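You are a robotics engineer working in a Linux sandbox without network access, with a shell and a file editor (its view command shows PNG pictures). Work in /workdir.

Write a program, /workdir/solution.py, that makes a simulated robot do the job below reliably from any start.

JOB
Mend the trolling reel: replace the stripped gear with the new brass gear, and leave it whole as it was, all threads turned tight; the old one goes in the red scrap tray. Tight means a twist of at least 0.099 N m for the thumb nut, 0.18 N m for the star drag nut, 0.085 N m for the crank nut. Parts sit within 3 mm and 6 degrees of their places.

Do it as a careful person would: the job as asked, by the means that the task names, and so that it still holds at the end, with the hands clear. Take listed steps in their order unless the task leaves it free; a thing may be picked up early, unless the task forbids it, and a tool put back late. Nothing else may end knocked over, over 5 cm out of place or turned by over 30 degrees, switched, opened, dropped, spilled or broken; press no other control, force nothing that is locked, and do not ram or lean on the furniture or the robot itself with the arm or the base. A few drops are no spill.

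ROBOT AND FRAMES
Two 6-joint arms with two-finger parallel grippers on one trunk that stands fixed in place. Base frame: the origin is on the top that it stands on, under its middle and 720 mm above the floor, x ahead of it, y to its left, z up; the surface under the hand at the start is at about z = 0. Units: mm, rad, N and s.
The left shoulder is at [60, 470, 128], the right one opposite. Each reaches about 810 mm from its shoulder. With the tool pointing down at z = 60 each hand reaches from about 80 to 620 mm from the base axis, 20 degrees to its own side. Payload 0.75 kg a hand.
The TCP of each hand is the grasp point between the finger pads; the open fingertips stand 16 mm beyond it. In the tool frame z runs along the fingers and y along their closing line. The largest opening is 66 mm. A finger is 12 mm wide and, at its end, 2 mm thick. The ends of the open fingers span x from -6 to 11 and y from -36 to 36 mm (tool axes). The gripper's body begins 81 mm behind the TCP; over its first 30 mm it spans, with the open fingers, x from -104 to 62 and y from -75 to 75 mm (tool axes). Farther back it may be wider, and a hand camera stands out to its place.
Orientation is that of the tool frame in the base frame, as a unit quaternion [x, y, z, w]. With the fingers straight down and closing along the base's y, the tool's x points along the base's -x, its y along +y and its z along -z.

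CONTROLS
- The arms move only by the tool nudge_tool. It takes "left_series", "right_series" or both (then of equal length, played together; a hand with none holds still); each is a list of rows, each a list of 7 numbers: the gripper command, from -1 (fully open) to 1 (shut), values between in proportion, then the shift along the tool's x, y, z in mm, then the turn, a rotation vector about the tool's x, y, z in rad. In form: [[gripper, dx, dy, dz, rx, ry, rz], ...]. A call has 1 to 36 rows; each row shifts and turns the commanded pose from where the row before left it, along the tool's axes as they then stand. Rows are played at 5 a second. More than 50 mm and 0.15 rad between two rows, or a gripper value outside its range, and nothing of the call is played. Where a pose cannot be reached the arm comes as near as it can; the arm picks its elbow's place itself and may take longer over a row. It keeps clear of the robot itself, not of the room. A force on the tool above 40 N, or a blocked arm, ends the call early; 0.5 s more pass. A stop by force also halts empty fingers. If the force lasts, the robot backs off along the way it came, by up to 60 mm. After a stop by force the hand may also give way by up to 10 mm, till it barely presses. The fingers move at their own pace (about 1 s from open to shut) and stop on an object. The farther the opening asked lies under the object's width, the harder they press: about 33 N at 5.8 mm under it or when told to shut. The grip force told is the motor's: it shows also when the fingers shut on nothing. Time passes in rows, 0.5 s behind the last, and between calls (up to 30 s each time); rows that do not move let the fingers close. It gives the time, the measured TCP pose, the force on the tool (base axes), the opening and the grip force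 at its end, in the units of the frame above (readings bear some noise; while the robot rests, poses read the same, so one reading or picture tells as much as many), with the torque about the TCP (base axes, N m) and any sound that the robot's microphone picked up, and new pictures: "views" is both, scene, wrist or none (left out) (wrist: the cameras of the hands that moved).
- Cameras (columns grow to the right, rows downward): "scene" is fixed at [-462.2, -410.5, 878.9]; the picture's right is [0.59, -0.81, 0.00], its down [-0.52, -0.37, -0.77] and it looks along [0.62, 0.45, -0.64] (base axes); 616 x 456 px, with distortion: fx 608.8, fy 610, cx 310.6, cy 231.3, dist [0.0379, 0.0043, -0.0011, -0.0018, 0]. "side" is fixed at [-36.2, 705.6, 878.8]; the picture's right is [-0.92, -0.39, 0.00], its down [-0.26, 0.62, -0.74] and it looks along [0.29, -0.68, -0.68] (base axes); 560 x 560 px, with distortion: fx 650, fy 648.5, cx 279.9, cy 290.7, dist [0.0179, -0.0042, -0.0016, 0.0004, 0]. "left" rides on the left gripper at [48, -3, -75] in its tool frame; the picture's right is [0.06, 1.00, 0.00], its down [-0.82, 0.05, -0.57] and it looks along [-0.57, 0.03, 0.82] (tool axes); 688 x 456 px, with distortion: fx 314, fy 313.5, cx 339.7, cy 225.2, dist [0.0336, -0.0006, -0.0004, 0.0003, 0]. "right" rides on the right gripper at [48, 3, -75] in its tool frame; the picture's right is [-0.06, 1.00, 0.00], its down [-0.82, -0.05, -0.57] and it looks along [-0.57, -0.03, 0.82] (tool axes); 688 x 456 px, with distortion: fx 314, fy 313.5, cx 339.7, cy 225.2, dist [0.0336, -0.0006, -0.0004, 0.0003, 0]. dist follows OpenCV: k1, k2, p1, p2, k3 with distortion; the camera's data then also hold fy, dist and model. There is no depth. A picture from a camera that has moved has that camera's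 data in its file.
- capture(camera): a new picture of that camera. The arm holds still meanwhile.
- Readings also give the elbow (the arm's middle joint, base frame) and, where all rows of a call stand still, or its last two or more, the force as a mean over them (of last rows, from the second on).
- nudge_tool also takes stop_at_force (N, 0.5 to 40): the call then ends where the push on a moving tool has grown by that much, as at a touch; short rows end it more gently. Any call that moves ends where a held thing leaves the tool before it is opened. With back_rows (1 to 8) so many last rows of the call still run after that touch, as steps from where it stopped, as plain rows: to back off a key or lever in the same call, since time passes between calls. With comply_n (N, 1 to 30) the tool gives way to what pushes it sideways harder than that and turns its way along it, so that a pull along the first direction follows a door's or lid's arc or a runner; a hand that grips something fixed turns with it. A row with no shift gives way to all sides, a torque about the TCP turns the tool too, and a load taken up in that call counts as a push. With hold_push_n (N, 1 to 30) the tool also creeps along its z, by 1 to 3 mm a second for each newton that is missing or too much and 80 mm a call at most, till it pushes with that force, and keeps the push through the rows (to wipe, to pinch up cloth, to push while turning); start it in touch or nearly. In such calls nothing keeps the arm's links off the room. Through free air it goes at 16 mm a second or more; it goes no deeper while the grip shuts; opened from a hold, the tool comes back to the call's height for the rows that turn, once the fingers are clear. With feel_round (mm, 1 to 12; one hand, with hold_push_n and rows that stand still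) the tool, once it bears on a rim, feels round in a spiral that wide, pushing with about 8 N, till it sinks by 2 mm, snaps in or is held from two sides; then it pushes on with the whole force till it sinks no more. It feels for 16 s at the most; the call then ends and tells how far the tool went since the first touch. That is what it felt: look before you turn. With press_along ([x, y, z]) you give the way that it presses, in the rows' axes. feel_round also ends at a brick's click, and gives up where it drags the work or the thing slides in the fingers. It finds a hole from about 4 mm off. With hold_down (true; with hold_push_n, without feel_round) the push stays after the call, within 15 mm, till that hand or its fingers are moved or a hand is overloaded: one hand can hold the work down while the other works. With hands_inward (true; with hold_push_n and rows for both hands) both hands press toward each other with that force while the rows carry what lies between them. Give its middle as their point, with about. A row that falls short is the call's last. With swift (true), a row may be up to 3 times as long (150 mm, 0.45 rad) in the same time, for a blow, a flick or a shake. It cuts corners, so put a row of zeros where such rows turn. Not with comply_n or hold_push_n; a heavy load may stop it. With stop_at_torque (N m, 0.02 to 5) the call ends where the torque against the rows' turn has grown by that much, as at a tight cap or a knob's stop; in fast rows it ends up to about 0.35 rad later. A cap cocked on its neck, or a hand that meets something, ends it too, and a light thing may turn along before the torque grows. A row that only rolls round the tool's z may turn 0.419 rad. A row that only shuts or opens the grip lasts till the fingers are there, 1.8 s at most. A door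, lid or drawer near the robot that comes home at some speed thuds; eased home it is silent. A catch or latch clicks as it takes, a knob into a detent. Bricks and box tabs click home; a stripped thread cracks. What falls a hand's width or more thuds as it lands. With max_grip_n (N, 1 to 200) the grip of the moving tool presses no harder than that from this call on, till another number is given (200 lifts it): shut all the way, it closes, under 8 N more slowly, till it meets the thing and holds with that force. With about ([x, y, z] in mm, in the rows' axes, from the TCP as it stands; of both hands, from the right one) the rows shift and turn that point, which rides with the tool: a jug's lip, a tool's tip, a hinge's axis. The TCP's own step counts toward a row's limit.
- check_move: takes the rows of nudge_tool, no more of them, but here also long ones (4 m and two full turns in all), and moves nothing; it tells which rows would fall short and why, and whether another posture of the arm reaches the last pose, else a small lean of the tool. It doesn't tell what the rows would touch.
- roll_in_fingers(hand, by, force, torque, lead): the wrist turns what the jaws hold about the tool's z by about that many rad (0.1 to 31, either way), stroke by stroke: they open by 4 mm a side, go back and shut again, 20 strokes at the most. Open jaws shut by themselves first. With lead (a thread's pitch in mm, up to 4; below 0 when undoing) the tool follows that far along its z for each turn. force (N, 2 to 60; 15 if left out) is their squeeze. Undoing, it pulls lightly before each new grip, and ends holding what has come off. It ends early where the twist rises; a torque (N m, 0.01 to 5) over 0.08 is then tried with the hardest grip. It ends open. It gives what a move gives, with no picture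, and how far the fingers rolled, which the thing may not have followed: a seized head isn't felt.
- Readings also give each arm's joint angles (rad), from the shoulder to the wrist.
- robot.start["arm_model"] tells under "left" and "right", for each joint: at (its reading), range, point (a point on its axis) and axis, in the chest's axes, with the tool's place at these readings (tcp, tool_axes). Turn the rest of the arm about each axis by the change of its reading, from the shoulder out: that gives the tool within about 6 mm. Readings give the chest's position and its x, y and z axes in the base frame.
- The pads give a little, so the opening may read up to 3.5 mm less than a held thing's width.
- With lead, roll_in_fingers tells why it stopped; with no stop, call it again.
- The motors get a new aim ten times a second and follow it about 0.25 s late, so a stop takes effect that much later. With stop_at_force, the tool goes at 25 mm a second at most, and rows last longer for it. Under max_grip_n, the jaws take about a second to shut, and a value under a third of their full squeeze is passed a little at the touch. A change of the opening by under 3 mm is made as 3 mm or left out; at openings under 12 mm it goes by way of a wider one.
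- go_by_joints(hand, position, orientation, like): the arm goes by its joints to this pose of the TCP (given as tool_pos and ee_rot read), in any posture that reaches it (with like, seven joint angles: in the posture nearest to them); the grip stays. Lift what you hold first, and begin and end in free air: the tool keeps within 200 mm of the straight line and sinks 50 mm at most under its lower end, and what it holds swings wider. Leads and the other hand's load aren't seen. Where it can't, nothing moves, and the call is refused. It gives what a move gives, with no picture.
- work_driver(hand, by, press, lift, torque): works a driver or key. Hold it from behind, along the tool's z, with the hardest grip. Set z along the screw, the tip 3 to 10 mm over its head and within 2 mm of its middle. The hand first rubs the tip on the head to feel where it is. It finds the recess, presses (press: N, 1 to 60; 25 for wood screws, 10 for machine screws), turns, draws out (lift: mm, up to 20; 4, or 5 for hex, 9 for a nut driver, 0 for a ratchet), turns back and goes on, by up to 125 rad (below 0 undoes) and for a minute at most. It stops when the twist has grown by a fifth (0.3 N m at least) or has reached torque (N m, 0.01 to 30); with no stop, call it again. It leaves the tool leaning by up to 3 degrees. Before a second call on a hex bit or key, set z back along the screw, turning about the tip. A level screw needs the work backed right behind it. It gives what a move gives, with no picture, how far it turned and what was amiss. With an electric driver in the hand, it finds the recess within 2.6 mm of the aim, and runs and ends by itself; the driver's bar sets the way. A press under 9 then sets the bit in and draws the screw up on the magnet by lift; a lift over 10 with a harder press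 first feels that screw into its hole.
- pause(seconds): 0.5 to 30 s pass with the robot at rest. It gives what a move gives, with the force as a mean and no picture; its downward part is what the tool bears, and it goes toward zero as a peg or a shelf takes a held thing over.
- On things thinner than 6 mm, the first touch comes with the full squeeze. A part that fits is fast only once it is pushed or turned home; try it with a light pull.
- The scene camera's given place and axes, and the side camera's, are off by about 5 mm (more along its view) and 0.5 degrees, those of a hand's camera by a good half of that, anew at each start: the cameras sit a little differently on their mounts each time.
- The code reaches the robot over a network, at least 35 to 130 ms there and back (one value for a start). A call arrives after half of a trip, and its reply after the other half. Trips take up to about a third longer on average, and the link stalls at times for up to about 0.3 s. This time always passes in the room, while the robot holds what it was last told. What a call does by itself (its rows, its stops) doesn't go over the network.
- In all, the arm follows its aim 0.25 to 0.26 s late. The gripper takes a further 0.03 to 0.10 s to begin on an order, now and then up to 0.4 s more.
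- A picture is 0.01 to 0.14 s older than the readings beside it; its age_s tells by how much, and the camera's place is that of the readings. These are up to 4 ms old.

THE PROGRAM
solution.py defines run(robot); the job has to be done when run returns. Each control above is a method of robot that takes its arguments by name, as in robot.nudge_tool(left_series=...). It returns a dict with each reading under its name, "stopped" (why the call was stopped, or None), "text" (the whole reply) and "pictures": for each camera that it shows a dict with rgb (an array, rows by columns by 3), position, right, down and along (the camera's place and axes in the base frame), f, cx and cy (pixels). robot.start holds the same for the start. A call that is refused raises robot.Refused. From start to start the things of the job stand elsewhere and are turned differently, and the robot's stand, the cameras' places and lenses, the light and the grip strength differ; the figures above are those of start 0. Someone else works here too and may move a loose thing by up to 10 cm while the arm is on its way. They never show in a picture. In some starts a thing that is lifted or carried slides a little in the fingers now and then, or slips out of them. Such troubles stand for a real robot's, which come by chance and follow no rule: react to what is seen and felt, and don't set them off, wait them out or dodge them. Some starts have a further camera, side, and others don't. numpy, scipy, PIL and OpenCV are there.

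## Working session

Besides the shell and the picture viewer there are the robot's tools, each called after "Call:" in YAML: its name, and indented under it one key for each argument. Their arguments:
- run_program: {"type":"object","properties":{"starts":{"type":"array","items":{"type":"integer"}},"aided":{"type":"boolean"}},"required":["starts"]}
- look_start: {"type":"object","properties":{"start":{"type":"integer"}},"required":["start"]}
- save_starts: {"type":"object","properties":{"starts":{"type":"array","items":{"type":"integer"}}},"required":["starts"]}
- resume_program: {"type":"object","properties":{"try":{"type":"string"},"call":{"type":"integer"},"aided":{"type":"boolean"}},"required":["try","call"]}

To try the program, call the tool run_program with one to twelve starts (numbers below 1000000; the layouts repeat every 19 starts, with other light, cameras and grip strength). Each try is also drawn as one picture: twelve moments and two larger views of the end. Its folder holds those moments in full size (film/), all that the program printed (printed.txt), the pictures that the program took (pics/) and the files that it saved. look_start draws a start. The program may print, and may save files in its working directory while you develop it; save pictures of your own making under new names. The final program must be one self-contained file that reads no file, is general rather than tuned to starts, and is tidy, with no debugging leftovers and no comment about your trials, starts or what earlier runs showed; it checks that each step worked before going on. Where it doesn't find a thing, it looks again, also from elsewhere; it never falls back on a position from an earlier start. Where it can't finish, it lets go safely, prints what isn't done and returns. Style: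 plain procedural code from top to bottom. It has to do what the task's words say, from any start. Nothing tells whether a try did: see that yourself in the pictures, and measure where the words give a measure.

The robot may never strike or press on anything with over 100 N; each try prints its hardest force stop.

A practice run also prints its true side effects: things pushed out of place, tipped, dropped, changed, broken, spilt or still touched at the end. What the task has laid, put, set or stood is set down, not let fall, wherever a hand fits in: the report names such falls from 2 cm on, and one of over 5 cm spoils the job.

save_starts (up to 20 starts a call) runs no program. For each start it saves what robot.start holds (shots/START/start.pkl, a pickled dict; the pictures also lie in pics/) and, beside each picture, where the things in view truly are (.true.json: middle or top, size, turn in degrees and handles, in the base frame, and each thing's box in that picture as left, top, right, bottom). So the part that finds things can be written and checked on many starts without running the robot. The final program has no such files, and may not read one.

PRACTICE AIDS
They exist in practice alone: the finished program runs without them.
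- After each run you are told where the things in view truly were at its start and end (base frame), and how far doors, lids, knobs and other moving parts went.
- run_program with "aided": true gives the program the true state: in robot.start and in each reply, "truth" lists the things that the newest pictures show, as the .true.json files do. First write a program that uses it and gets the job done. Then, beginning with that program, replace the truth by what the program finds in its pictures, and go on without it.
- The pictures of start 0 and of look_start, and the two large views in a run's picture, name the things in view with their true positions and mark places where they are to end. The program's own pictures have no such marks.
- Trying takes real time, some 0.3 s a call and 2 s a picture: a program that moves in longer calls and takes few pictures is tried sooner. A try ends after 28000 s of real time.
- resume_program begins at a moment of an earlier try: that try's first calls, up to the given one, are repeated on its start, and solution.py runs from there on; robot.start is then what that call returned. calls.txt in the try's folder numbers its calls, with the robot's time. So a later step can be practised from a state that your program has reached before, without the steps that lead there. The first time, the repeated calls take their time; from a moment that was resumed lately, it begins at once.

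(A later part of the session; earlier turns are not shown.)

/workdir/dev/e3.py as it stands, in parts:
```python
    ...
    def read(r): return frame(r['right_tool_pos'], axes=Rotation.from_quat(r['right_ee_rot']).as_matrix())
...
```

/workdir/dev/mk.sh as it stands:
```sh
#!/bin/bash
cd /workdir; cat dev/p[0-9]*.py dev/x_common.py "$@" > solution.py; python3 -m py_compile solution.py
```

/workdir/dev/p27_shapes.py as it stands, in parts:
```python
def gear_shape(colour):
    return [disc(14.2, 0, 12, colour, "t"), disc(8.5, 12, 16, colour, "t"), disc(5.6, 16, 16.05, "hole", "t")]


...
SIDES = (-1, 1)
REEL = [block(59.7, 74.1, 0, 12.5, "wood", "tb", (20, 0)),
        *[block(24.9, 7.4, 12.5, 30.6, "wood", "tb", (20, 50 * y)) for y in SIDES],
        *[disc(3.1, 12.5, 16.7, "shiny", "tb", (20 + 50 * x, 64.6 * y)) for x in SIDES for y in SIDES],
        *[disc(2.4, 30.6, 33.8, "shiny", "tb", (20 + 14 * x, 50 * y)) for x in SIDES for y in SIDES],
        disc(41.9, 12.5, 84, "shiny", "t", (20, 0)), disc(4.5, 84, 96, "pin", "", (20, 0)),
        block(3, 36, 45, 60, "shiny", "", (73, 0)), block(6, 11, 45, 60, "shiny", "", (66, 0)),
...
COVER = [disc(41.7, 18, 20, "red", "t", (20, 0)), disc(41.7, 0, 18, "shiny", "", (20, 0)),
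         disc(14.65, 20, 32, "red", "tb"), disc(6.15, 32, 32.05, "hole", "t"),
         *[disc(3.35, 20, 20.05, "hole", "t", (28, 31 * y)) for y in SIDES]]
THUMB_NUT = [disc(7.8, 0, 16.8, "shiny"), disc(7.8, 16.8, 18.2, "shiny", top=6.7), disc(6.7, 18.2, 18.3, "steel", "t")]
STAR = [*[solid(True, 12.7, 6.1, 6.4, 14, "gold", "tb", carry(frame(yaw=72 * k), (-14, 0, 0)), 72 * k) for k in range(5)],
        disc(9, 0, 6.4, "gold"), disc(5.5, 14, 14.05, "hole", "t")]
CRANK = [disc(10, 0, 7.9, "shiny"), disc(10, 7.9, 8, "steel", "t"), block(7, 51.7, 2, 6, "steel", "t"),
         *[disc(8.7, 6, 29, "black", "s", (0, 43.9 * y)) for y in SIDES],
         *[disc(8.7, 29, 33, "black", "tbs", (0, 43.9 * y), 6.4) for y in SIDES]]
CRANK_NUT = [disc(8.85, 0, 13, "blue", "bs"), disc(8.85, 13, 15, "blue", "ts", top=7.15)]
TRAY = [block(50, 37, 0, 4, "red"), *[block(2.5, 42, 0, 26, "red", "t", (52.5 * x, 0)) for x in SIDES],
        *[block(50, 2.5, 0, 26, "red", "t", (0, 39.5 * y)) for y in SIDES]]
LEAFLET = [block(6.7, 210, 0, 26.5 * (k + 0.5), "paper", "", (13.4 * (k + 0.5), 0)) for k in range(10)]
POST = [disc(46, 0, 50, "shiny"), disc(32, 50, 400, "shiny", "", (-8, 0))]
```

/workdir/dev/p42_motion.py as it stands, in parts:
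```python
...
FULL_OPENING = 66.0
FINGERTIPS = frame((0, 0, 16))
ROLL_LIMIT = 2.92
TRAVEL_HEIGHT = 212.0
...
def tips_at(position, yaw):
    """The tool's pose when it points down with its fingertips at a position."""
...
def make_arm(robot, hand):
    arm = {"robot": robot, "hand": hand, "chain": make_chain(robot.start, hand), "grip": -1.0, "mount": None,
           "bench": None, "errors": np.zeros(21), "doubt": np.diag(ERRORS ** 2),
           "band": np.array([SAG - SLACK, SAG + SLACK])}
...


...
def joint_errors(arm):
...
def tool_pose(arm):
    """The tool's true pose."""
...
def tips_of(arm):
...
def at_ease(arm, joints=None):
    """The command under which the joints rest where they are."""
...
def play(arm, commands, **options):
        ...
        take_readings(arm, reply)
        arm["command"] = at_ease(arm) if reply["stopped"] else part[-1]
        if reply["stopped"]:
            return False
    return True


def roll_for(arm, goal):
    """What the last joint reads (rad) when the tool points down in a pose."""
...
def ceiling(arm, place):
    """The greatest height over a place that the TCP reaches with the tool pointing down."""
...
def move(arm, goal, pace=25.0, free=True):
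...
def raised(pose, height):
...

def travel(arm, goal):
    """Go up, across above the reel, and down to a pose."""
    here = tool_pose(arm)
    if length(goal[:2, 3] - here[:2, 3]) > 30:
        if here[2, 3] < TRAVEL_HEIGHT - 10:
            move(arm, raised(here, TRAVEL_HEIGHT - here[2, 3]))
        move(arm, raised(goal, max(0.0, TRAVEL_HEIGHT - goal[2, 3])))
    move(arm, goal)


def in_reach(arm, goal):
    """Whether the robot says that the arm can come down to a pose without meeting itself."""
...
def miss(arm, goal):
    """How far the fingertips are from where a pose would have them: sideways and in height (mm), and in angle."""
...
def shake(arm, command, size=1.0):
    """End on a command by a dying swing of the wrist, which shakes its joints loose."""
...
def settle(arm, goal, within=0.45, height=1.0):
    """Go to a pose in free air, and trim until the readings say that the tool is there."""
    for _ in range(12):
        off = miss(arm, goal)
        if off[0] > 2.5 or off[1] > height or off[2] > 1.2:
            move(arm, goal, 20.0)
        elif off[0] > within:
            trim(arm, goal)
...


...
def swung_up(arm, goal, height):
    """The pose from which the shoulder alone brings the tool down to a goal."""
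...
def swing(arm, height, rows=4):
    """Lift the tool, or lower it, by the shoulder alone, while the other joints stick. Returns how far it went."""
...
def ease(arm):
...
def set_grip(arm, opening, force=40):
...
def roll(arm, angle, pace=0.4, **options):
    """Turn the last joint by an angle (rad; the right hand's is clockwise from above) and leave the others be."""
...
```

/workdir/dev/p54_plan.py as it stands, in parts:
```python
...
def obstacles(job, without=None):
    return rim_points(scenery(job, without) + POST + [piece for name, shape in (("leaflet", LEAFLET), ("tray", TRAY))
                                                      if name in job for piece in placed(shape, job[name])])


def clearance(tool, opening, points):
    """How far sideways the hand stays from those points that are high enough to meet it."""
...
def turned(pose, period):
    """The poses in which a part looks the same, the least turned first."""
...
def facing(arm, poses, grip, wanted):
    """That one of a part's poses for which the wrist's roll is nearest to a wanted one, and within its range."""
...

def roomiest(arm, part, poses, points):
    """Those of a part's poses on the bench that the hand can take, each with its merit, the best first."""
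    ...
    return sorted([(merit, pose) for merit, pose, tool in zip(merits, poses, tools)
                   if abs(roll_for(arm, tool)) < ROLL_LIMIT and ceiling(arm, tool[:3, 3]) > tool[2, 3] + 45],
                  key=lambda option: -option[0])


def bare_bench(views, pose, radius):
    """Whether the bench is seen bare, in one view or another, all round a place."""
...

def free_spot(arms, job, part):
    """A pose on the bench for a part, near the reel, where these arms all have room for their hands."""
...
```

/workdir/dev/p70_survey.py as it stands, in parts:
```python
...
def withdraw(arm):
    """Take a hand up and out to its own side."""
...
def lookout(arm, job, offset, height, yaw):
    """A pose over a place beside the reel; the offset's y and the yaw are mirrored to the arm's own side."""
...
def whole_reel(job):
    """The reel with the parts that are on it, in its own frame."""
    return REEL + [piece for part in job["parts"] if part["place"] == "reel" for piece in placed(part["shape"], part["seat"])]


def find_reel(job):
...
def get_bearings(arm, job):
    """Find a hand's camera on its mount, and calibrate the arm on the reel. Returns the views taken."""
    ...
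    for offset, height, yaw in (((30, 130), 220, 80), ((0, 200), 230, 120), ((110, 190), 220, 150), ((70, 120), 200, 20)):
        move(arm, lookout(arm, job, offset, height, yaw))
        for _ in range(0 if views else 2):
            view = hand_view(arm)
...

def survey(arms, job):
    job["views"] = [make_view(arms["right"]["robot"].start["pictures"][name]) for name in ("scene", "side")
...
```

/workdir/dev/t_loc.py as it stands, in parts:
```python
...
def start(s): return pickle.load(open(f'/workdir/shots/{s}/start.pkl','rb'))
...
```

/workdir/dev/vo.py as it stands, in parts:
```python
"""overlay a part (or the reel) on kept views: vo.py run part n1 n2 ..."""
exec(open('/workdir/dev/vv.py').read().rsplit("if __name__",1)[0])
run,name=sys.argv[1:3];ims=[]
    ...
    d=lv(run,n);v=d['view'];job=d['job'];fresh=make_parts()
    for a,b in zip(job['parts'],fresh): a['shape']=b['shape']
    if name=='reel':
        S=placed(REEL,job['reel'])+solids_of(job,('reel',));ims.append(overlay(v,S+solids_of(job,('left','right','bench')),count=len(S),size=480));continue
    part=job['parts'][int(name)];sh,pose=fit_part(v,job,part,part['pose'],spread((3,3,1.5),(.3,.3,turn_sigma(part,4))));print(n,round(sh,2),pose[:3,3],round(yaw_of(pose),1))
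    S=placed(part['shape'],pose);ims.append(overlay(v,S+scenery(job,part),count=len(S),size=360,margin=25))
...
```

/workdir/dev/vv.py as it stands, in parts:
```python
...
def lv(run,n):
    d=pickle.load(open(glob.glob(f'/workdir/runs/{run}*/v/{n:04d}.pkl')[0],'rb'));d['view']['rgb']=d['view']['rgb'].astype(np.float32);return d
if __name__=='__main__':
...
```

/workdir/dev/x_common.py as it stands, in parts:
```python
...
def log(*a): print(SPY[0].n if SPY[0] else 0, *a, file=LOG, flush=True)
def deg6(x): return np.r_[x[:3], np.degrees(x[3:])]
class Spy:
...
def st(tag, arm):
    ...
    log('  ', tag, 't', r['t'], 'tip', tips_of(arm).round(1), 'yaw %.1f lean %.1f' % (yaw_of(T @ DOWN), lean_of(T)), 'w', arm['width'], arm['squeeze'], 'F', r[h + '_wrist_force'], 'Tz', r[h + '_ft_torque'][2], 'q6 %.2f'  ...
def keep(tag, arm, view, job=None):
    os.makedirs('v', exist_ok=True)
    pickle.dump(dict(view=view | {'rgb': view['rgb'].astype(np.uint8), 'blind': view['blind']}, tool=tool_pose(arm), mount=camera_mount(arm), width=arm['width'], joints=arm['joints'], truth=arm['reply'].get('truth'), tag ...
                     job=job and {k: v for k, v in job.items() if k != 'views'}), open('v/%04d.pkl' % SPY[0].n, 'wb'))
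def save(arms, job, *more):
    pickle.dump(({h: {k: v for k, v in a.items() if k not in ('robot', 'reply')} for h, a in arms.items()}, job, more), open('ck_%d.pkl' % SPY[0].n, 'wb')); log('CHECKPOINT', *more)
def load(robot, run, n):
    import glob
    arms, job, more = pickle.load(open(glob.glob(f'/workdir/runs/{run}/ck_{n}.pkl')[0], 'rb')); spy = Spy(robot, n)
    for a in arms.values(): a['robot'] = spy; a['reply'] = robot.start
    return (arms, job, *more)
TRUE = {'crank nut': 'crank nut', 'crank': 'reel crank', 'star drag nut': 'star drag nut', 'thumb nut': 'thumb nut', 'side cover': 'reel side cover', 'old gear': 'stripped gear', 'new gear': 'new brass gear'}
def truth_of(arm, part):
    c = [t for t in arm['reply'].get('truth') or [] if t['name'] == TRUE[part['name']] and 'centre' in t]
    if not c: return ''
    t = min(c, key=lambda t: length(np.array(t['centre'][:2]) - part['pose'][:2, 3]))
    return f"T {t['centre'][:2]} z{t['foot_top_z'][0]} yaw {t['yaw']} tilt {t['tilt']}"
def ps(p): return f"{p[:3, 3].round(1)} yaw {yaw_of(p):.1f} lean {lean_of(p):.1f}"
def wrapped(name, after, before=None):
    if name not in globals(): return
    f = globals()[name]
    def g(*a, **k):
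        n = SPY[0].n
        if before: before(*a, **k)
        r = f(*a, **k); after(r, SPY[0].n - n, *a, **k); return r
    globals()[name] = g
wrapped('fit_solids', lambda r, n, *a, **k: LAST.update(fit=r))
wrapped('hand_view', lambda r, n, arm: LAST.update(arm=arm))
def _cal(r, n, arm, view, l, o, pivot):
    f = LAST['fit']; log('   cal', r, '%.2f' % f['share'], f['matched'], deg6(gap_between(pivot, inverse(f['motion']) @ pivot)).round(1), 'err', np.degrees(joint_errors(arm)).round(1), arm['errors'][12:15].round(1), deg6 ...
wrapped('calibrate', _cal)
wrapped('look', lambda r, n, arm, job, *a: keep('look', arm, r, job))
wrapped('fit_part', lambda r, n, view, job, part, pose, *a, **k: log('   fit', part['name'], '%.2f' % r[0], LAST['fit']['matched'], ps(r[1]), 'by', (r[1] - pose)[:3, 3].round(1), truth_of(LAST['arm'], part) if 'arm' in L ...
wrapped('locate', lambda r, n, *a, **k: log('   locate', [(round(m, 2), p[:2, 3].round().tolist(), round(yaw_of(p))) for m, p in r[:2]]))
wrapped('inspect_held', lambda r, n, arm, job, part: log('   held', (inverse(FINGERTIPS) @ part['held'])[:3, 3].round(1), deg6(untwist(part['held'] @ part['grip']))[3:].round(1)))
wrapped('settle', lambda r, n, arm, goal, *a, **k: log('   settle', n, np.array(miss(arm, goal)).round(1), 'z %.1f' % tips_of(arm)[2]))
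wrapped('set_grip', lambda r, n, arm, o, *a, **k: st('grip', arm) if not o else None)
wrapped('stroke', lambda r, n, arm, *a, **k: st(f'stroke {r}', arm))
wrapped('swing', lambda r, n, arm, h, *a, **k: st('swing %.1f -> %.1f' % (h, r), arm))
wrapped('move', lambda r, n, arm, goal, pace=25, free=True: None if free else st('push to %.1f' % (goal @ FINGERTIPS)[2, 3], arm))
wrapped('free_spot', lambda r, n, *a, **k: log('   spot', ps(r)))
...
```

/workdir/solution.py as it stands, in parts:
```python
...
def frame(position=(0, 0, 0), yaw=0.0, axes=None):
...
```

```bash
cd /workdir && mkdir -p dev/old/v3 && cp dev/p[0-9]*.py dev/x_common.py dev/old/v3/ && python3 - <<'EOF'
import re
def sub(f,a,b):
    s=open(f).read(); assert s.count(a)==1,(f,a,s.count(a)); open(f,'w').write(s.replace(a,b))
sub('dev/p27_shapes.py','disc(14.2, 0, 12, colour, "t"), disc(8.5, 12, 16, colour, "t"), disc(5.6, 16, 16.05, "hole", "t")','disc(14.3, 0, 12, colour, "t"), disc(8.8, 12, 16, colour, "t"), disc(5.8, 16, 16.05, "hole", "t")')
f='dev/p42_motion.py'
sub(f,'"bench": None, "errors"','"bench": None, "load": None, "errors"')
sub(f,'''        arm["command"] = at_ease(arm) if reply["stopped"] else part[-1]
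''','''        arm["command"] = at_ease(arm) if reply["stopped"] else part[-1]
        if arm["load"] and arm["width"] < arm["load"]["width"] / 2:
            name, arm["load"] = arm["load"]["name"], None
            raise RuntimeError(f"the {name} has slipped out of the fingers")
''')
sub(f,'''    for _ in range(12):
        off = miss(arm, goal)
        if off[0] > 2.5 or off[1] > height or off[2] > 1.2:
            move(arm, goal, 20.0)
        elif off[0] > within:''','''    for count in range(10):
        off = np.array(miss(arm, goal)) / (1 + 0.1 * count)
        if off[0] > 2.5 or off[1] > height or off[2] > 1.2:
            move(arm, goal, 20.0)
        elif off[0] > within:''')
s=open(f).read().rstrip('\n')+'''


def twist_read(arm):
    """The torque (N m) against a clockwise turn of a hand that points down."""
    return arm["reply"][arm["hand"] + "_ft_torque"][2]


def wrist_friction(arm):
    """What the torque reads while the empty hand turns in small steps."""
    twists = []
    for _ in range(16):
        roll(arm, 0.025)
        twists.append(twist_read(arm))
    return float(np.mean(twists[1:]))


'''
open(f,'w').write(s)
EOF
cat > dev/p50_parts.py <<'EOF'
def make_part(name, shape, seat, clear, grip, width, opening, period, **more):
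    """seat: its place and yaw on the reel. clear: the height of the tip of its pin. grip: the fingertips' height on
    it, the tool's yaw, and how far its axis lies toward the camera. period: the turn by which it looks the same."""
    return {"name": name, "shape": shape, "seat": frame(seat[:3], seat[3]), "clear": clear, "width": width,
            "opening": opening, "grip": tips_at((0, 0, grip[0]), grip[1]) @ frame((-grip[2], 0, 0)), "period": period,
            "round": period < 10, "seat_period": period, "gate": clear, "pitch": 0, "place": "reel", "pose": None, **more}


def make_parts():
    """The parts in the order of taking them off, and the tray. gate: the height at which the pin begins to guide a
    part closely. A nut has a pitch, the height at which its thread takes, and the twist (N m) to tighten it to."""
    return [make_part("crank nut", CRANK_NUT, (0, 0, 145, 0), 154, (5, 0, 0), 16.6, 28, 5,
                      pitch=1.0, thread=151.3, twist=0.15),
            make_part("crank", CRANK, (0, 0, 137, 0), 154, (1, 90, 3), 18.7, 34, 180, gate=144),
            make_part("star drag nut", STAR, (0, 0, 116, 90), 154, (8.5, 0, 0), 50.7, 64, 72,
                      pitch=1.0, thread=123.3, twist=0.25, gate=144),
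            *[make_part("thumb nut", THUMB_NUT, (28, 31 * y, 104, 0), 113, (6.5, 0, 0), 14.6, 25, 5,
                        pitch=0.8, thread=109.0, twist=0.16) for y in SIDES],
            make_part("side cover", COVER, (0, 0, 84, 0), 154, (22.5, 90, 3), 29.1, 44, 360, gate=114),
            make_part("old gear", gear_shape("brown"), (0, 0, 84, 0), 154, (4, 0, 2), 29.4, 44, 5, seat_period=180),
            make_part("new gear", gear_shape("gold"), (0, 0, 84, 0), 154, (4, 0, 2), 29.4, 44, 5,
                      seat_period=180, gate=144, place="lost"),
            make_part("scrap tray", TRAY, (0, 0, 0, 0), 0, (0, 0, 0), 0, 0, 180, place="lost")]


EOF
cat > dev/p52_watch.py <<'EOF'
# ---------------------------------------------------------------------------------------------
# Keeping track. The job's record holds the arms, the poses of the reel and the leaflet, and the
# parts. A part's place is the reel, the bench, the tray, a hand (left or right), or lost.
# ---------------------------------------------------------------------------------------------


def solids_of(job, places, without=None):
    return [piece for part in job["parts"] if part["place"] in places and part is not without
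            for piece in placed(part["shape"], part["pose"])]


def scenery(job, without=None):
    return placed(REEL, job["reel"]) + solids_of(job, ("reel", "bench", "tray"), without)


def look(arm, job, without=None):
    """A new view from a hand, calibrated on the reel and the parts on it but for one that is being worked on."""
    view, load = hand_view(arm), arm["load"]
    others = solids_of(job, ("bench", "tray"))
    if load:
        others += placed(load["shape"], tool_pose(arm) @ load["held"])
    elif without and without["place"] == "reel":
        others += placed(without["shape"], without["pose"])
    landmarks = placed(REEL, job["reel"]) + solids_of(job, ("reel",), without)
    view["calibrated"] = calibrate(arm, view, landmarks, others, frame(carry(job["reel"], (20, 0, 110))))
    return view


def fit_part(view, job, part, pose, shift, turn):
    """Refine a guess at a part's pose, which is good to a shift and a turn in the axes of the tool that grips it.
    Returns the share of its edges that the view has, and the pose."""
    sigma = spread(shift, (0.2, 0.2, 0.01) if part["round"] else turn)
    fit = fit_solids(view, placed(part["shape"], pose), scenery(job, part), pose @ part["grip"] @ FINGERTIPS, sigma)
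    return fit["share"] * min(1.0, fit["matched"] / 20), fit["motion"] @ pose


def yaws_of(part, within):
    """The yaws to try for a part that may have turned by so much."""
    half = 0 if part["round"] else min(within, part["period"] / 2)
    return yaw_of(part["pose"]) + np.arange(-(half // 6), half // 6 + 1) * 6.0


def sight(view, job, part, middle, reach, within):
    """Look for an upright part within reach of a point. If it shows, its pose is noted."""
    step = max(1.0, length(view["pose"][:3, 3] - middle) / 150)
    known = [other["pose"][:2, 3] for other in job["parts"] if other is not part and other["place"] == "bench"
             and middle[2] < 3]
    best, found = 0.35, None
    for match, guess in locate([view], part["shape"], middle, reach, yaws_of(part, within), step, 4):
        if match > 0.25 and all(length(guess[:2, 3] - place) > 12 for place in known):
            share, pose = fit_part(view, job, part, guess, (3, 3, 0.1), (0.2, 0.2, 6))
            if share > best:
                best, found = share, frame(pose[:3, 3], yaw_of(pose))
    if found is not None:
        part["pose"] = found
    return found is not None


def on_axis(job, part, height, yaw):
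    """A part's pose on its pin."""
    return frame((*(job["reel"] @ part["seat"])[:2, 3], height), yaw)


def sight_on_pin(view, job, part, heights):
    """Look for a part at these heights on its pin. If it shows, its pose is noted."""
    match, guess = max((locate([view], part["shape"], on_axis(job, part, height, 0)[:3, 3], 0, yaws_of(part, 36), 1.0)[0]
                        for height in heights), key=lambda option: option[0])
    share, pose = fit_part(view, job, part, guess, (0.3, 0.3, 2), (0.3, 0.3, 6))
    if match > 0.15 and share > 0.4:
        part["pose"] = on_axis(job, part, pose[2, 3], yaw_of(pose))
    return match > 0.15 and share > 0.4


def inspect_held(arm, job, part):
    """Measure how a part lies in the fingers. False if it doesn't show near where they gripped it."""
    view = look(arm, job)
    share, pose = fit_part(view, job, part, tool_pose(arm) @ part["gripped"],
                           (2, 0.5, 0.1 if part["round"] else 1.5), (0.5, 1.5, 3))
    if share > 0.3:
        part["held"] = inverse(tool_pose(arm)) @ pose
    return share > 0.3


EOF
python3 - <<'EOF'
def sub(f,a,b):
    s=open(f).read(); assert s.count(a)==1,(f,a,s.count(a)); open(f,'w').write(s.replace(a,b))
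f='/workdir/dev/p54_plan.py'
sub(f,'''    return rim_points(scenery(job, without) + POST + [piece for name, shape in (("leaflet", LEAFLET), ("tray", TRAY))
                                                      if name in job for piece in placed(shape, job[name])])
''','''    return rim_points(scenery(job, without) + POST + placed(LEAFLET, job["leaflet"]))
''')
sub(f,'''def roomiest(arm, part, poses, points):''','''def reaches(arm, place):
    """Whether a hand that points down can work at a place, with room to rise from it."""
    return ceiling(arm, place) > (100 if place[2] < 50 else TRAVEL_HEIGHT - 10)


def roomiest(arm, part, poses, points):''')
sub(f,'''                   if abs(roll_for(arm, tool)) < ROLL_LIMIT and ceiling(arm, tool[:3, 3]) > tool[2, 3] + 45],
                  key=lambda option: -option[0])''','''                   if abs(roll_for(arm, tool)) < ROLL_LIMIT], key=lambda option: -option[0])''')
s=open(f).read(); s=s[:s.index('def free_spot')]+'''def free_spot(arm, job, part, shared=False):
    """A pose on the bench for a part, near the reel, with room for the hand. The patch that both arms reach is
    kept for parts that they are to share."""
    points, rim, options = obstacles(job, part), rim_points(part["shape"]), []
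    low, high = rim[:, :2].min(0), rim[:, :2].max(0)
    for spot in pixel_grid((0, -420), (331, 421), 15).reshape(-1, 2):
        from_reel = length(spot - job["reel"][:2, 3])
        both = all(reaches(other, (*spot, 0)) for other in job["arms"].values())
        if (from_reel > 300 or shared > both or not reaches(arm, (*spot, 0))
                or length(spot - arm["chain"]["points"][0, :2]) < 175):
            continue
        near = points[np.hypot(*(points[:, :2] - spot).T) < 170]
        for merit, pose in roomiest(arm, part, turned(frame((*spot, 0)), 30), near)[:3]:
            local = carry(inverse(pose), near)[:, :2]
            room = np.maximum(low - local, local - high).max(1).min(initial=100.0)
            if room > 12 and merit > 0:
                options.append((merit + 0.7 * min(room, 35) - 0.04 * from_reel - 10 * both, pose))
    for _, pose in sorted(options, key=lambda option: -option[0]):
        if (bare_bench(job["views"], pose @ frame((*(low + high) / 2, 0)), (high - low).min() / 2 + 12)
                and in_reach(arm, pose @ part["grip"])):
            return pose
    raise RuntimeError(f"there is no room on the bench for the {part['name']}")


'''
open(f,'w').write(s)
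EOF
cat > dev/p60_bench.py <<'EOF'
# ---------------------------------------------------------------------------------------------
# Taking parts from the bench and setting them down.
# ---------------------------------------------------------------------------------------------


def over(part, tool, gap):
    """A gripping pose, raised till the fingertips are a gap above the part."""
    return raised(tool, rim_points(part["shape"])[:, 2].max() - (part["grip"] @ FINGERTIPS)[2, 3] + gap)


def close_on(arm, part, force):
    set_grip(arm, 0, force)
    if abs(arm["width"] - part["width"]) > 2.5:
        raise RuntimeError(f"the fingers did not close on the {part['name']}")


def take_hold(arm, part):
    """Note that the fingers have a part; it is midway between them."""
    part["gripped"] = inverse(tool_pose(arm)) @ part["pose"]
    part["gripped"][1, 3] = 0
    part["place"], part["held"], arm["load"] = arm["hand"], part["gripped"], part


def pose_held(arm):
    return tool_pose(arm) @ arm["load"]["held"]


def let_go(arm, part, place):
    ease(arm)
    part["pose"] = frame(pose_held(arm)[:3, 3], yaw_of(pose_held(arm)))
    part["place"], arm["load"] = place, None
    set_grip(arm, part["opening"])


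def best_grip(arm, job, part, pose):
    """Of the poses in which a part looks like a given one, that for which the hand has the most room."""
    options = roomiest(arm, part, turned(pose, max(10, part["period"])), obstacles(job, part))
    options.sort(key=lambda option: 0.04 * abs(wrap(yaw_of(option[1]) - yaw_of(pose))) - option[0])
    for _, option in options:
        if in_reach(arm, option @ part["grip"]):
            return option
    raise RuntimeError(f"the {arm['hand']} hand has no room for the {part['name']}")


def confirm(arm, job, part, reach):
    """Measure anew a part that stands under the hand."""
    if not sight(look(arm, job), job, part, part["pose"][:3, 3], reach, 18):
        part["place"] = "lost"
        raise RuntimeError(f"the {part['name']} does not stand where it should")


def pick_up(arm, job, part):
    part["pose"] = best_grip(arm, job, part, part["pose"])
    set_grip(arm, min(FULL_OPENING, part["opening"] + 16))
    travel(arm, over(part, part["pose"] @ part["grip"], 45))
    confirm(arm, job, part, 15)
    settle(arm, over(part, part["pose"] @ part["grip"], 8), 1.0, 2.0)
    confirm(arm, job, part, 8)
    set_grip(arm, part["opening"])
    settle(arm, raised(part["pose"] @ part["grip"], max(0.0, 3 - (part["grip"] @ FINGERTIPS)[2, 3])), 0.6)
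    close_on(arm, part, 40)
    take_hold(arm, part)
    move(arm, raised(tool_pose(arm), 25), 8)


def set_down(arm, job, part, pose, place):
    """Stand the held part at a pose, feeling for what it stands on."""
    travel(arm, raised(pose @ inverse(part["held"]), 45))
    inspect_held(arm, job, part)
    goal = pose @ inverse(part["held"])
    settle(arm, raised(goal, 8), 1.5)
    for depth in (2.5, 5.5, 8.5):
        move(arm, raised(goal, -depth), 2.5, free=False)
        if tips_of(arm)[2] > (goal @ FINGERTIPS)[2, 3] - depth + 1.5:
            break
    let_go(arm, part, place)
    part["pose"][2, 3] = np.clip(part["pose"][2, 3], pose[2, 3] - 1, pose[2, 3] + 1)
    move(arm, over(part, tool_pose(arm), 20), 6)
    confirm(arm, job, part, 15)


EOF
cat > dev/p62_reel.py <<'EOF'
# ---------------------------------------------------------------------------------------------
# Taking parts off the reel and putting them back.
# ---------------------------------------------------------------------------------------------

# Aims to try, one after the other, for a part that doesn't go on its pin: along the tool's x and y, and in yaw.
NUDGES = ((0, 0, 0), (1.2, 0, 2), (-1.2, 0, -2), (0, 1, -3), (0, -1, 3))


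def seat_height(part):
    return part["seat"][2, 3]


def grip_for(arm, part, wanted_roll):
    """The gripping pose for a part on the reel that is nearest to a wanted roll of the wrist."""
    part["pose"] = facing(arm, turned(part["pose"], part["seat_period"]), part["grip"], wanted_roll)
    return part["pose"] @ part["grip"]


def aim_at(arm, job, part, wanted_roll):
    """grip_for, after a new look."""
    view = look(arm, job, part)
    if not part["round"]:
        sight_on_pin(view, job, part, [part["pose"][2, 3]])
    return grip_for(arm, part, wanted_roll)


def come_to(arm, job, part, wanted_roll):
    """Bring the open fingers from wherever they are round a part on the reel."""
    set_grip(arm, part["opening"])
    travel(arm, at_travel_height(grip_for(arm, part, wanted_roll)))
    settle(arm, over(part, aim_at(arm, job, part, wanted_roll), 6), 1.0, 2.0)
    settle(arm, aim_at(arm, job, part, wanted_roll), 0.7)
    settle(arm, aim_at(arm, job, part, wanted_roll), 0.5)


def stroke(arm, part, angle, pace=0.4, **options):
    """Turn a gripped nut with the wrist. False if the turn was stopped."""
    before = arm["joints"][5]
    done = roll(arm, angle, pace, **options)
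    turn = arm["joints"][5] - before
    part["pose"] = raised(part["pose"] @ frame(yaw=-np.degrees(turn)), -part["pitch"] * turn / (2 * np.pi))
    part["pose"][2, 3] = np.clip(part["pose"][2, 3], seat_height(part), part["thread"])
    return done


def comes_away(arm):
    """Pull lightly on what the fingers hold."""
    free = swing(arm, 9, 2) > 5
    ease(arm)
    return free


def shift_grip(arm, job, part, wanted_roll):
    """Open the fingers round a nut and roll them back for another stroke."""
    set_grip(arm, part["opening"])
    roll(arm, roll_for(arm, grip_for(arm, part, wanted_roll)) - arm["joints"][5])
    settle(arm, grip_for(arm, part, wanted_roll) if part["round"] else aim_at(arm, job, part, wanted_roll), 0.7, 1.5)


def unscrew(arm, job, part):
    for count in range(14):
        close_on(arm, part, 20 if count else 40)
        if stroke(arm, part, -ROLL_LIMIT - arm["joints"][5]):
            take_hold(arm, part)
            if comes_away(arm):
                return
        part["place"], arm["load"] = "reel", None
        shift_grip(arm, job, part, ROLL_LIMIT)
    raise RuntimeError(f"the {part['name']} does not come off")


def draw_off(arm, job, part):
    """Lift the held part along its pin till it is clear of it."""
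    for _ in range(12):
        pose = pose_held(arm)
        if pose[2, 3] > part["clear"] + 4:
            return
        aim = on_axis(job, part, min(pose[2, 3] + 20, part["clear"] + 10), yaw_of(pose))
        move(arm, aim @ inverse(part["held"]), 4, free=False)
    raise RuntimeError(f"the {part['name']} sticks on its pin")


def take_off(arm, job, part):
    come_to(arm, job, part, ROLL_LIMIT if part["pitch"] else 0.0)
    if part["pitch"]:
        unscrew(arm, job, part)
    else:
        close_on(arm, part, 40)
        take_hold(arm, part)
    draw_off(arm, job, part)


def line_up(arm, job, part, pose):
    """Hold a part 3 mm over a pose on its pin, so that the shoulder alone can lower it there."""
    for _ in range(4):
        settle(arm, swung_up(arm, pose @ inverse(part["held"]), 3), 0.35, 0.8)
        if not inspect_held(arm, job, part):
            raise RuntimeError(f"the {part['name']} has shifted in the fingers")
        if miss(arm, swung_up(arm, pose @ inverse(part["held"]), 3))[0] < 0.6:
            return


def slide_down(arm, job, part, yaw, height):
    """Lower a part along its pin to a height; where it hangs up, shake it. False if it stays up."""
    hung = 0
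    while pose_held(arm)[2, 3] > height + 1.2 and hung < 3:
        before = pose_held(arm)[2, 3]
        aim = max(before - 10, height - 3)
        move(arm, on_axis(job, part, aim, yaw) @ inverse(part["held"]), 2.5, free=False)
        if pose_held(arm)[2, 3] > max(aim + 4, height + 1.2):
            swing(arm, -5)
            shake(arm, arm["command"], 2.0)
            ease(arm)
        hung = hung + 1 if pose_held(arm)[2, 3] > before - 2 else 0
    return pose_held(arm)[2, 3] < height + 4


def start_thread(arm, job, part):
    """Give a nut on its pin a first turn. True if it then holds against a pull."""
    part["pose"] = on_axis(job, part, part["thread"], yaw_of(pose_held(arm)))
    stroke(arm, part, ROLL_LIMIT - arm["joints"][5], 0.2)
    return not comes_away(arm)


def put_on(arm, job, part):
    """Bring the held part down its pin: a nut till its thread has taken, another to its seat. Ends open."""
    seat = facing(arm, turned(job["reel"] @ part["seat"], part["seat_period"]), inverse(part["held"]),
                  -ROLL_LIMIT if part["pitch"] else 0.0)
    yaw, guided = yaw_of(seat), part["gate"] < part["clear"]
    travel(arm, at_travel_height(seat @ inverse(part["held"])))
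    inspect_held(arm, job, part)
    if guided:
        line_up(arm, job, part, on_axis(job, part, part["clear"], yaw))
        slide_down(arm, job, part, yaw, part["gate"] + 6)
    for x, y, turn in NUDGES:
        shift = frame(tool_pose(arm)[:3, :2] @ (x, y))
        line_up(arm, job, part, shift @ on_axis(job, part, part["gate"], yaw + turn))
        swing(arm, -9)
        down = not guided or slide_down(arm, job, part, yaw + turn, part.get("thread", seat_height(part)))
        if down and (not part["pitch"] or start_thread(arm, job, part)):
            let_go(arm, part, "reel")
            part["pose"] = on_axis(job, part, part.get("thread", seat_height(part)) - part["pitch"], yaw_of(part["pose"]))
            return
        swing(arm, 5)
    raise RuntimeError(f"the {part['name']} does not go on")


def tighten(arm, job, part):
    """Turn a nut in small steps with the hardest grip, taken anew now and then. True once it has its twist."""
    for count in range(7):
        shift_grip(arm, job, part, min(arm["joints"][5], ROLL_LIMIT - 1.1))
        close_on(arm, part, 200)
        twists = []
        for _ in range(12):
            stroke(arm, part, 0.025)
            twists.append(twist_read(arm) - arm["friction"])
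            if len(twists) >= 4 and np.mean(twists[-4:]) > part["twist"]:
                ease(arm)
                return True
        if count and np.mean(twists) < 0.04:
            break
    return False


def screw_down(arm, job, part):
    """Run a nut that the fingers are round down its thread, slowly near its seat, and tighten it."""
    for _ in range(16):
        shift_grip(arm, job, part, -ROLL_LIMIT)
        close_on(arm, part, 25)
        pace = 0.1 if part["pose"][2, 3] < seat_height(part) + 2.3 * part["pitch"] else 0.3
        if not stroke(arm, part, ROLL_LIMIT - arm["joints"][5], pace, stop_at_torque=0.1) and tighten(arm, job, part):
            set_grip(arm, part["opening"])
            return
    raise RuntimeError(f"the {part['name']} does not come tight")


def check_seated(arm, job, part):
    """Rise from a part on the reel and see that it sits in its place."""
    move(arm, over(part, tool_pose(arm), 6), 6)
    seat = job["reel"] @ part["seat"]
    if not sight_on_pin(look(arm, job, part), job, part, seat[2, 3] + np.arange(0, 12, 2)):
        part["place"] = "lost"
        raise RuntimeError(f"the {part['name']} does not show on the reel")
    if part["pose"][2, 3] > seat[2, 3] + 2.5:
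        raise RuntimeError(f"the {part['name']} is not down on its seat")
    part["pose"] = on_axis(job, part, seat[2, 3], yaw_of(part["pose"]))


EOF
python3 - <<'EOF'
def sub(f,a,b):
    s=open(f).read(); assert s.count(a)==1,(f,a,s.count(a)); open(f,'w').write(s.replace(a,b))
f='/workdir/dev/p42_motion.py'
sub(f,'''def travel(arm, goal):''','''def at_travel_height(pose):
    return raised(pose, max(0.0, TRAVEL_HEIGHT - pose[2, 3]))


def travel(arm, goal):''')
sub(f,'''    if length(goal[:2, 3] - here[:2, 3]) > 30:
        if here[2, 3] < TRAVEL_HEIGHT - 10:
            move(arm, raised(here, TRAVEL_HEIGHT - here[2, 3]))
        move(arm, raised(goal, max(0.0, TRAVEL_HEIGHT - goal[2, 3])))
    move(arm, goal)''','''    if here[2, 3] < TRAVEL_HEIGHT - 10:
        move(arm, at_travel_height(here))
    move(arm, at_travel_height(goal))
    if goal[2, 3] < TRAVEL_HEIGHT - 1:
        move(arm, goal)''')
f='/workdir/dev/p70_survey.py'
s=open(f).read()
s=s[:s.index('def survey')]
s=s.replace('''        move(arm, lookout(arm, job, offset, height, yaw))
        for _ in range(0 if views else 2):''','''        if not in_reach(arm, lookout(arm, job, offset, height, yaw)):
            continue
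        move(arm, lookout(arm, job, offset, height, yaw))
        for _ in range(0 if views else 2):''')
s=s.replace('''    """The reel with the parts that are on it, in its own frame."""
    return REEL + [piece for part in job["parts"] if part["place"] == "reel" for piece in placed(part["shape"], part["seat"])]''','''    """The reel with the parts that are on it, in its own frame."""
    return REEL + [piece for part in job["parts"] if part["place"] == "reel"
                   for piece in placed(part["shape"], part["seat"])]''')
s+='''def switch_to(job, hand):
    """Make one hand the working one, with the other out of its way. Returns its arm."""
    arm = job["arms"][hand]
    if job["arm"] is not arm:
        withdraw(job["arm"])
        job["arm"] = arm
    if not arm.get("knows_reel"):
        job["views"] += get_bearings(arm, job)
        arm["knows_reel"] = True
    return arm


def watch_posts(arm, job, place):
    """Poses from which a hand's camera sees the bench, each with the point that it looks at; first those on a place."""
    points, shoulder, posts = obstacles(job), arm["chain"]["points"][0, :2], []
    for middle in [place[:2], *pixel_grid((50, -390), (291, 391), 120).reshape(-1, 2)]:
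        for turn in (0, 70, -70):
            yaw = np.degrees(np.arctan2(*(middle - shoulder)[::-1])) + turn
            pose = tips_at(carry(frame((*middle, 0), yaw), (-75, 0, TRAVEL_HEIGHT - 16)), yaw)
            if (reaches(arm, pose[:3, 3]) and length(pose[:2, 3] - shoulder) > 160
                    and clearance(pose, FULL_OPENING, points) > 15):
                posts.append((length(middle - place[:2]) + abs(turn), pose, np.r_[middle, 0]))
    return [post[1:] for post in sorted(posts, key=lambda post: post[0])]


def search(job, part):
    """Look for a lost thing: on its pin if it was last near that, then on the bench, from more and more sides."""
    arm, last, seat = job["arm"], part["pose"][:3, 3].copy(), job["reel"] @ part["seat"]
    if not arm["load"]:
        set_grip(arm, FULL_OPENING)
    if length(last[:2] - seat[:2, 3]) < 40 and last[2] > 60:
        travel(arm, at_travel_height(facing(arm, turned(seat, 90), part["grip"], 0.0) @ part["grip"]))
        if sight_on_pin(look(arm, job), job, part, np.arange(seat[2, 3], part["clear"] + 2, 2)):
            part["place"] = "reel"
            return
    for pose, middle in watch_posts(arm, job, last)[:16]:
        if in_reach(arm, pose):
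            travel(arm, pose)
            if sight(look(arm, job), job, part, middle, 200, 180):
                part["place"] = "bench"
                return
    raise RuntimeError(f"the {part['name']} is nowhere to be seen")


def survey(job):
    """Find the reel, the leaflet, the tray and the new gear, and get to know the right arm."""
    pictures = job["arm"]["robot"].start["pictures"]
    job["views"] = [make_view(pictures[name]) for name in ("scene", "side") if name in pictures]
    fixed = len(job["views"])
    find_reel(job)
    arm = switch_to(job, "right")
    arm["friction"] = wrist_friction(arm)
    foot = LEAFLET[:2] + [block(23, 230, -1, 0, "bench", "", (3, 0))]
    job["leaflet"] = locate(job["views"], foot, (330, -100, 0), (200, 250), np.arange(-40, 41, 2.5), 5)[0][1]
    gear, tray = job["parts"][-2:]
    tray["pose"] = locate(job["views"], TRAY, (150, 0, 0), (200, 400), np.arange(0, 180, 10), 4)[0][1]
    gear["pose"] = locate(job["views"], gear["shape"], (150, 0, 0), (200, 400), [0], 3)[0][1]
    for part in (tray, gear):
        if any(sight(view, job, part, np.array([150, 0, 0]), (200, 400), 90) for view in job["views"][:fixed - 1:-1]):
            part["place"] = "bench"
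        elif part is tray and not reaches(arm, tray["pose"][:3, 3]):
            part["place"] = "bench"
        else:
            search(job, part)


'''
open(f,'w').write(s)
EOF
cat > dev/p80_job.py <<'EOF'
# ---------------------------------------------------------------------------------------------
# The steps of the job. Each starts from wherever its part is, so it can be tried again.
# ---------------------------------------------------------------------------------------------


def fetch(job, part, hand):
    """Get a part into a hand; what that hand doesn't reach, the other one first puts where both do."""
    if not reaches(job["arms"][hand], part["pose"][:3, 3]):
        other = switch_to(job, "left" if hand == "right" else "right")
        spot = free_spot(other, job, part, shared=True)
        (take_off if part["place"] == "reel" else pick_up)(other, job, part)
        set_down(other, job, part, spot, "bench")
    arm = switch_to(job, hand)
    (take_off if part["place"] == "reel" else pick_up)(arm, job, part)
    return arm


def park(job, part):
    if part["place"] == "reel":
        spot = free_spot(job["arms"]["right"], job, part)
        set_down(fetch(job, part, "right"), job, part, spot, "bench")


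def in_tray(job, part):
    x, y, _ = carry(inverse(job["parts"][-1]["pose"]), part["pose"][:3, 3])
    return abs(x) < 42 and abs(y) < 29


def scrap(job, part):
    tray = job["parts"][-1]
    if part["place"] == "bench" and in_tray(job, part):
        return
    arm = fetch(job, part, "right" if reaches(job["arms"]["right"], tray["pose"][:3, 3]) else "left")
    search(job, tray)
    pose = best_grip(arm, job, part, raised(tray["pose"], TRAY_FLOOR))
    travel(arm, raised(pose @ inverse(part["held"]), 90))
    confirm(arm, job, tray, 15)
    set_down(arm, job, part, frame((*tray["pose"][:2, 3], TRAY_FLOOR), yaw_of(pose)), "tray")


def refit(job, part):
    arm = job["arms"]["right"]
    on_thread = part["place"] == "reel" and part["pitch"] and part["pose"][2, 3] < part["thread"] + 1
    if on_thread:
        come_to(switch_to(job, "right"), job, part, -ROLL_LIMIT)
    else:
        put_on(fetch(job, part, "right"), job, part)
    if part["pitch"]:
        screw_down(arm, job, part)
    check_seated(arm, job, part)


def free_hand(job):
    """Empty the working hand without letting anything fall, and raise it."""
    arm = job["arm"]
    part = arm["load"]
    ease(arm)
    if part:
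        pose = pose_held(arm)
        on_pin = length(pose[:2, 3] - (job["reel"] @ part["seat"])[:2, 3]) < 12 and pose[2, 3] < part["clear"] + 4
        if on_pin and not comes_away(arm):
            let_go(arm, part, "lost")
        else:
            if on_pin:
                draw_off(arm, job, part)
            set_down(arm, job, part, free_spot(arm, job, part), "bench")
    set_grip(arm, min(FULL_OPENING, max(arm["width"] + 10, 25)))
    move(arm, at_travel_height(tool_pose(arm)), 10)


def persist(job, step, part):
    """Do a step. After a trouble, free the hand, find the part anew and try again."""
    for attempt in range(8):
        try:
            if attempt:
                free_hand(job)
            if part["place"] not in ("reel", "bench"):
                search(job, part)
            step(job, part)
            return
        except RuntimeError as trouble:
            print(f"Trouble: {trouble}.")
            if job["arm"]["load"] is None and part["place"] != "lost":
                if part["place"] in job["arms"]:
                    part["pose"] = tool_pose(job["arm"]) @ part["held"]
                part["place"] = "lost"
    raise RuntimeError(f"giving up on the {part['name']}")


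def run(robot):
    arms = {hand: make_arm(robot, hand) for hand in ("left", "right")}
    job = {"arms": arms, "arm": arms["left"], "parts": make_parts()}
    *covering, old_gear, new_gear, _ = job["parts"]
    steps = ([(park, part) for part in covering] + [(scrap, old_gear)]
             + [(refit, part) for part in [new_gear, *covering[::-1]]])
    try:
        survey(job)
        while steps:
            persist(job, *steps[0])
            steps.pop(0)
        print("The reel is mended, and the old gear is in the scrap tray.")
    except (RuntimeError, robot.Refused) as trouble:
        print(f"Stopped: {trouble}. Not done: " + ", ".join(f"{step.__name__} {part['name']}" for step, part in steps))
    try:
        free_hand(job)
        withdraw(job["arm"])
    except (RuntimeError, robot.Refused) as trouble:
        print(f"The hand is not clear: {trouble}.")
EOF
python3 - <<'EOF'
def sub(f,a,b):
    s=open(f).read(); assert s.count(a)==1,(f,a,s.count(a)); open(f,'w').write(s.replace(a,b))
sub('/workdir/dev/p27_shapes.py','TRAY = [block(50, 37, 0, 4, "red")','TRAY_FLOOR = 4\nTRAY = [block(50, 37, 0, TRAY_FLOOR, "red")')
f='/workdir/dev/x_common.py'
s=open(f).read()
s=s[:s.index('def keep(')]+'''def keep(tag, arm, view, job=None):
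    os.makedirs('v', exist_ok=True)
    pickle.dump(dict(view=view | {'rgb': view['rgb'].astype(np.uint8), 'blind': None if view['blind'] is None else np.packbits(view['blind'])}, tool=tool_pose(arm), mount=camera_mount(arm), width=arm['width'], joints=arm['joints'], truth=arm['reply'].get('truth'), tag=tag,
                     job=job and {k: v for k, v in job.items() if k not in ('views', 'arms', 'arm')}), open('v/%04d.pkl' % SPY[0].n, 'wb'))
def save(job, *more):
    stash = [(a, a.pop('robot'), a.pop('reply')) for a in job['arms'].values()]
    views = job['views']; job['views'] = [v | {'rgb': v['rgb'].astype(np.uint8)} for v in views]
    pickle.dump((job, more), open('ck_%d.pkl' % SPY[0].n, 'wb')); log('CHECKPOINT', *more); job['views'] = views
    for a, r, p in stash: a['robot'] = r; a['reply'] = p
def load(robot, run, n):
    job, more = pickle.load(open(f'/workdir/runs/{run}/ck_{n}.pkl', 'rb')); spy = Spy(robot, n)
    for a in job['arms'].values(): a['robot'] = spy; a['reply'] = robot.start
    for v in job['views']: v['rgb'] = v['rgb'].astype(np.float32)
    for a, b in zip(job['parts'], make_parts()): a.update({k: v for k, v in b.items() if k not in ('place', 'pose')})
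    return job
TRUE = {'crank nut': 'crank nut', 'crank': 'reel crank', 'star drag nut': 'star drag nut', 'thumb nut': 'thumb nut', 'side cover': 'reel side cover', 'old gear': 'stripped gear', 'new gear': 'new brass gear', 'scrap tray': 'red scrap tray'}
def truth_of(arm, part, pose=None):
    c = [t for t in arm['reply'].get('truth') or [] if t['name'] == TRUE[part['name']] and 'centre' in t]
    if not c: return ''
    pose = part['pose'] if pose is None else pose
    t = min(c, key=lambda t: length(np.array(t['centre'][:2]) - pose[:2, 3]))
    return f"T {t['centre'][:2]} z{t['foot_top_z'][0]} yaw {t['yaw']} tilt {t['tilt']}"
def ps(p): return f"{p[:3, 3].round(1)} yaw {yaw_of(p):.1f} lean {lean_of(p):.1f}"
def wrapped(name, after, before=None):
    if name not in globals(): return
    f = globals()[name]
    def g(*a, **k):
        n = SPY[0].n
        if before: before(*a, **k)
        r = f(*a, **k); after(r, SPY[0].n - n, *a, **k); return r
    g.__name__ = name
    globals()[name] = g
wrapped('fit_solids', lambda r, n, *a, **k: LAST.update(fit=r))
wrapped('hand_view', lambda r, n, arm: LAST.update(arm=arm))
def _cal(r, n, arm, view, l, o, pivot):
    f = LAST['fit']; log('   cal', r, '%.2f' % f['share'], f['matched'], deg6(gap_between(pivot, inverse(f['motion']) @ pivot)).round(1), 'err', np.degrees(joint_errors(arm)).round(1), arm['errors'][12:15].round(1), deg6(arm['errors'][15:]).round(1))
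wrapped('calibrate', _cal)
wrapped('look', lambda r, n, arm, job, *a: keep('look', arm, r, job))
wrapped('fit_part', lambda r, n, view, job, part, pose, *a, **k: log('   fit', part['name'], '%.2f' % r[0], LAST['fit']['matched'], ps(r[1]), 'by', (r[1] - pose)[:3, 3].round(1), truth_of(LAST['arm'], part, r[1]) if 'arm' in LAST else ''))
wrapped('locate', lambda r, n, v, s, m, reach, *a, **k: log('   locate', [(round(m, 2), p[:2, 3].round().tolist(), round(yaw_of(p))) for m, p in r[:2]]) if np.any(reach) else LAST.update(match=max(LAST.get('match', 0), r[0][0])))
wrapped('sight_on_pin', lambda r, n, *a: log('   on pin', r, 'match %.2f' % LAST.pop('match', 0)))
wrapped('inspect_held', lambda r, n, arm, job, part: log('   held', r, (inverse(FINGERTIPS) @ part['held'])[:3, 3].round(1), deg6(untwist(part['held'] @ part['grip']))[3:].round(1), 'moved', deg6(untwist(inverse(part['gripped']) @ part['held'])).round(1), 'w', arm['width']))
wrapped('settle', lambda r, n, arm, goal, *a, **k: log('   settle', n, np.array(miss(arm, goal)).round(1), 'z %.1f' % tips_of(arm)[2]))
wrapped('set_grip', lambda r, n, arm, o, *a, **k: st('grip', arm) if not o else None)
def _stroke(r, n, arm, part, angle, *a, **k):
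    if abs(angle) > 0.1: st(f'stroke {r} z{part["pose"][2, 3]:.1f}', arm)
    else: LAST.setdefault('tw', []).append('%d/%.1f' % (100 * twist_read(arm), arm['width']))
wrapped('stroke', _stroke)
wrapped('shift_grip', lambda *a, **k: None, lambda *a, **k: log('   twists', *LAST.pop('tw')) if 'tw' in LAST else None)
wrapped('tighten', lambda r, n, *a: log('   twists', *LAST.pop('tw', [])))
wrapped('wrist_friction', lambda r, n, *a: log('   friction %.3f' % r))
wrapped('swing', lambda r, n, arm, h, *a, **k: st('swing %.1f -> %.1f' % (h, r), arm))
wrapped('move', lambda r, n, arm, goal, pace=25, free=True: None if free else st('push to %.1f' % (goal @ FINGERTIPS)[2, 3], arm))
wrapped('free_spot', lambda r, n, *a, **k: log('   spot', ps(r)))
for _n in ('take_off', 'set_down', 'pick_up', 'put_on', 'slide_down', 'start_thread', 'screw_down', 'tighten', 'check_seated', 'set_upright'):
    wrapped(_n, lambda r, n, *a, _n=_n, **k: log('<', _n, n, r), lambda arm, job, part, *a, _n=_n, **k: log('>', _n, part['name'], arm['hand']))
wrapped('search', lambda r, n, job, part: log('< search', n, part['place'], ps(part['pose'])), lambda job, part: log('> search', part['name']))
wrapped('free_hand', lambda r, n, job: log('< free_hand', n), lambda job: log('> free_hand'))
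wrapped('persist', lambda r, n, job, step, part: save(job, step.__name__, part['name'], 't', job['arm']['reply']['t'], time.strftime('%H:%M')))
wrapped('survey', lambda r, n, job: (log('leaflet', ps(job['leaflet']), 'tray', ps(job['parts'][-1]['pose']), 'gear', ps(job['parts'][-2]['pose'])), save(job, 'survey')))
def snap(arm, tag, job=None):
    v = hand_view(arm); keep(tag, arm, v, job); return v
_print = print
def print(*a, **k):
    if 'file' in k: return _print(*a, **k)
    log('!!!', *a); _print(SPY[0].n, *a)
_run = run
def run(robot):
    try: _run(Spy(robot))
    except Exception: log(traceback.format_exc()); _print(traceback.format_exc()[-300:])
'''
open(f,'w').write(s)
sub('/workdir/dev/vv.py',"d['view']['rgb']=d['view']['rgb'].astype(np.float32);return d","v=d['view'];v['rgb']=v['rgb'].astype(np.float32)\n    if v['blind'] is not None and v['blind'].ndim==1: v['blind']=np.unpackbits(v['blind']).reshape(v['rgb'].shape[:2])\n    return d")
sub('/workdir/dev/vv.py',"f'/workdir/runs/{run}*/v/","f'/workdir/runs/{run if \"_\" in run else run+\"*\"}/v/")
sub('/workdir/dev/vo.py',"spread((3,3,1.5),(.3,.3,turn_sigma(part,4)))","(3,3,.3),(.3,.3,4)")
sub('/workdir/dev/vo.py',"a['shape']=b['shape']","a['shape']=b['shape'];a['round']=b['round']")
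EOF
dev/mk.sh; python3 -m pyflakes solution.py 2>&1 | head; df -h /workdir | tail -1; du -sh runs
```

```text
python3.13: No module named pyflakes
/dev/vda        252G  2.6G   79G   4% /
1.2G	runs
```

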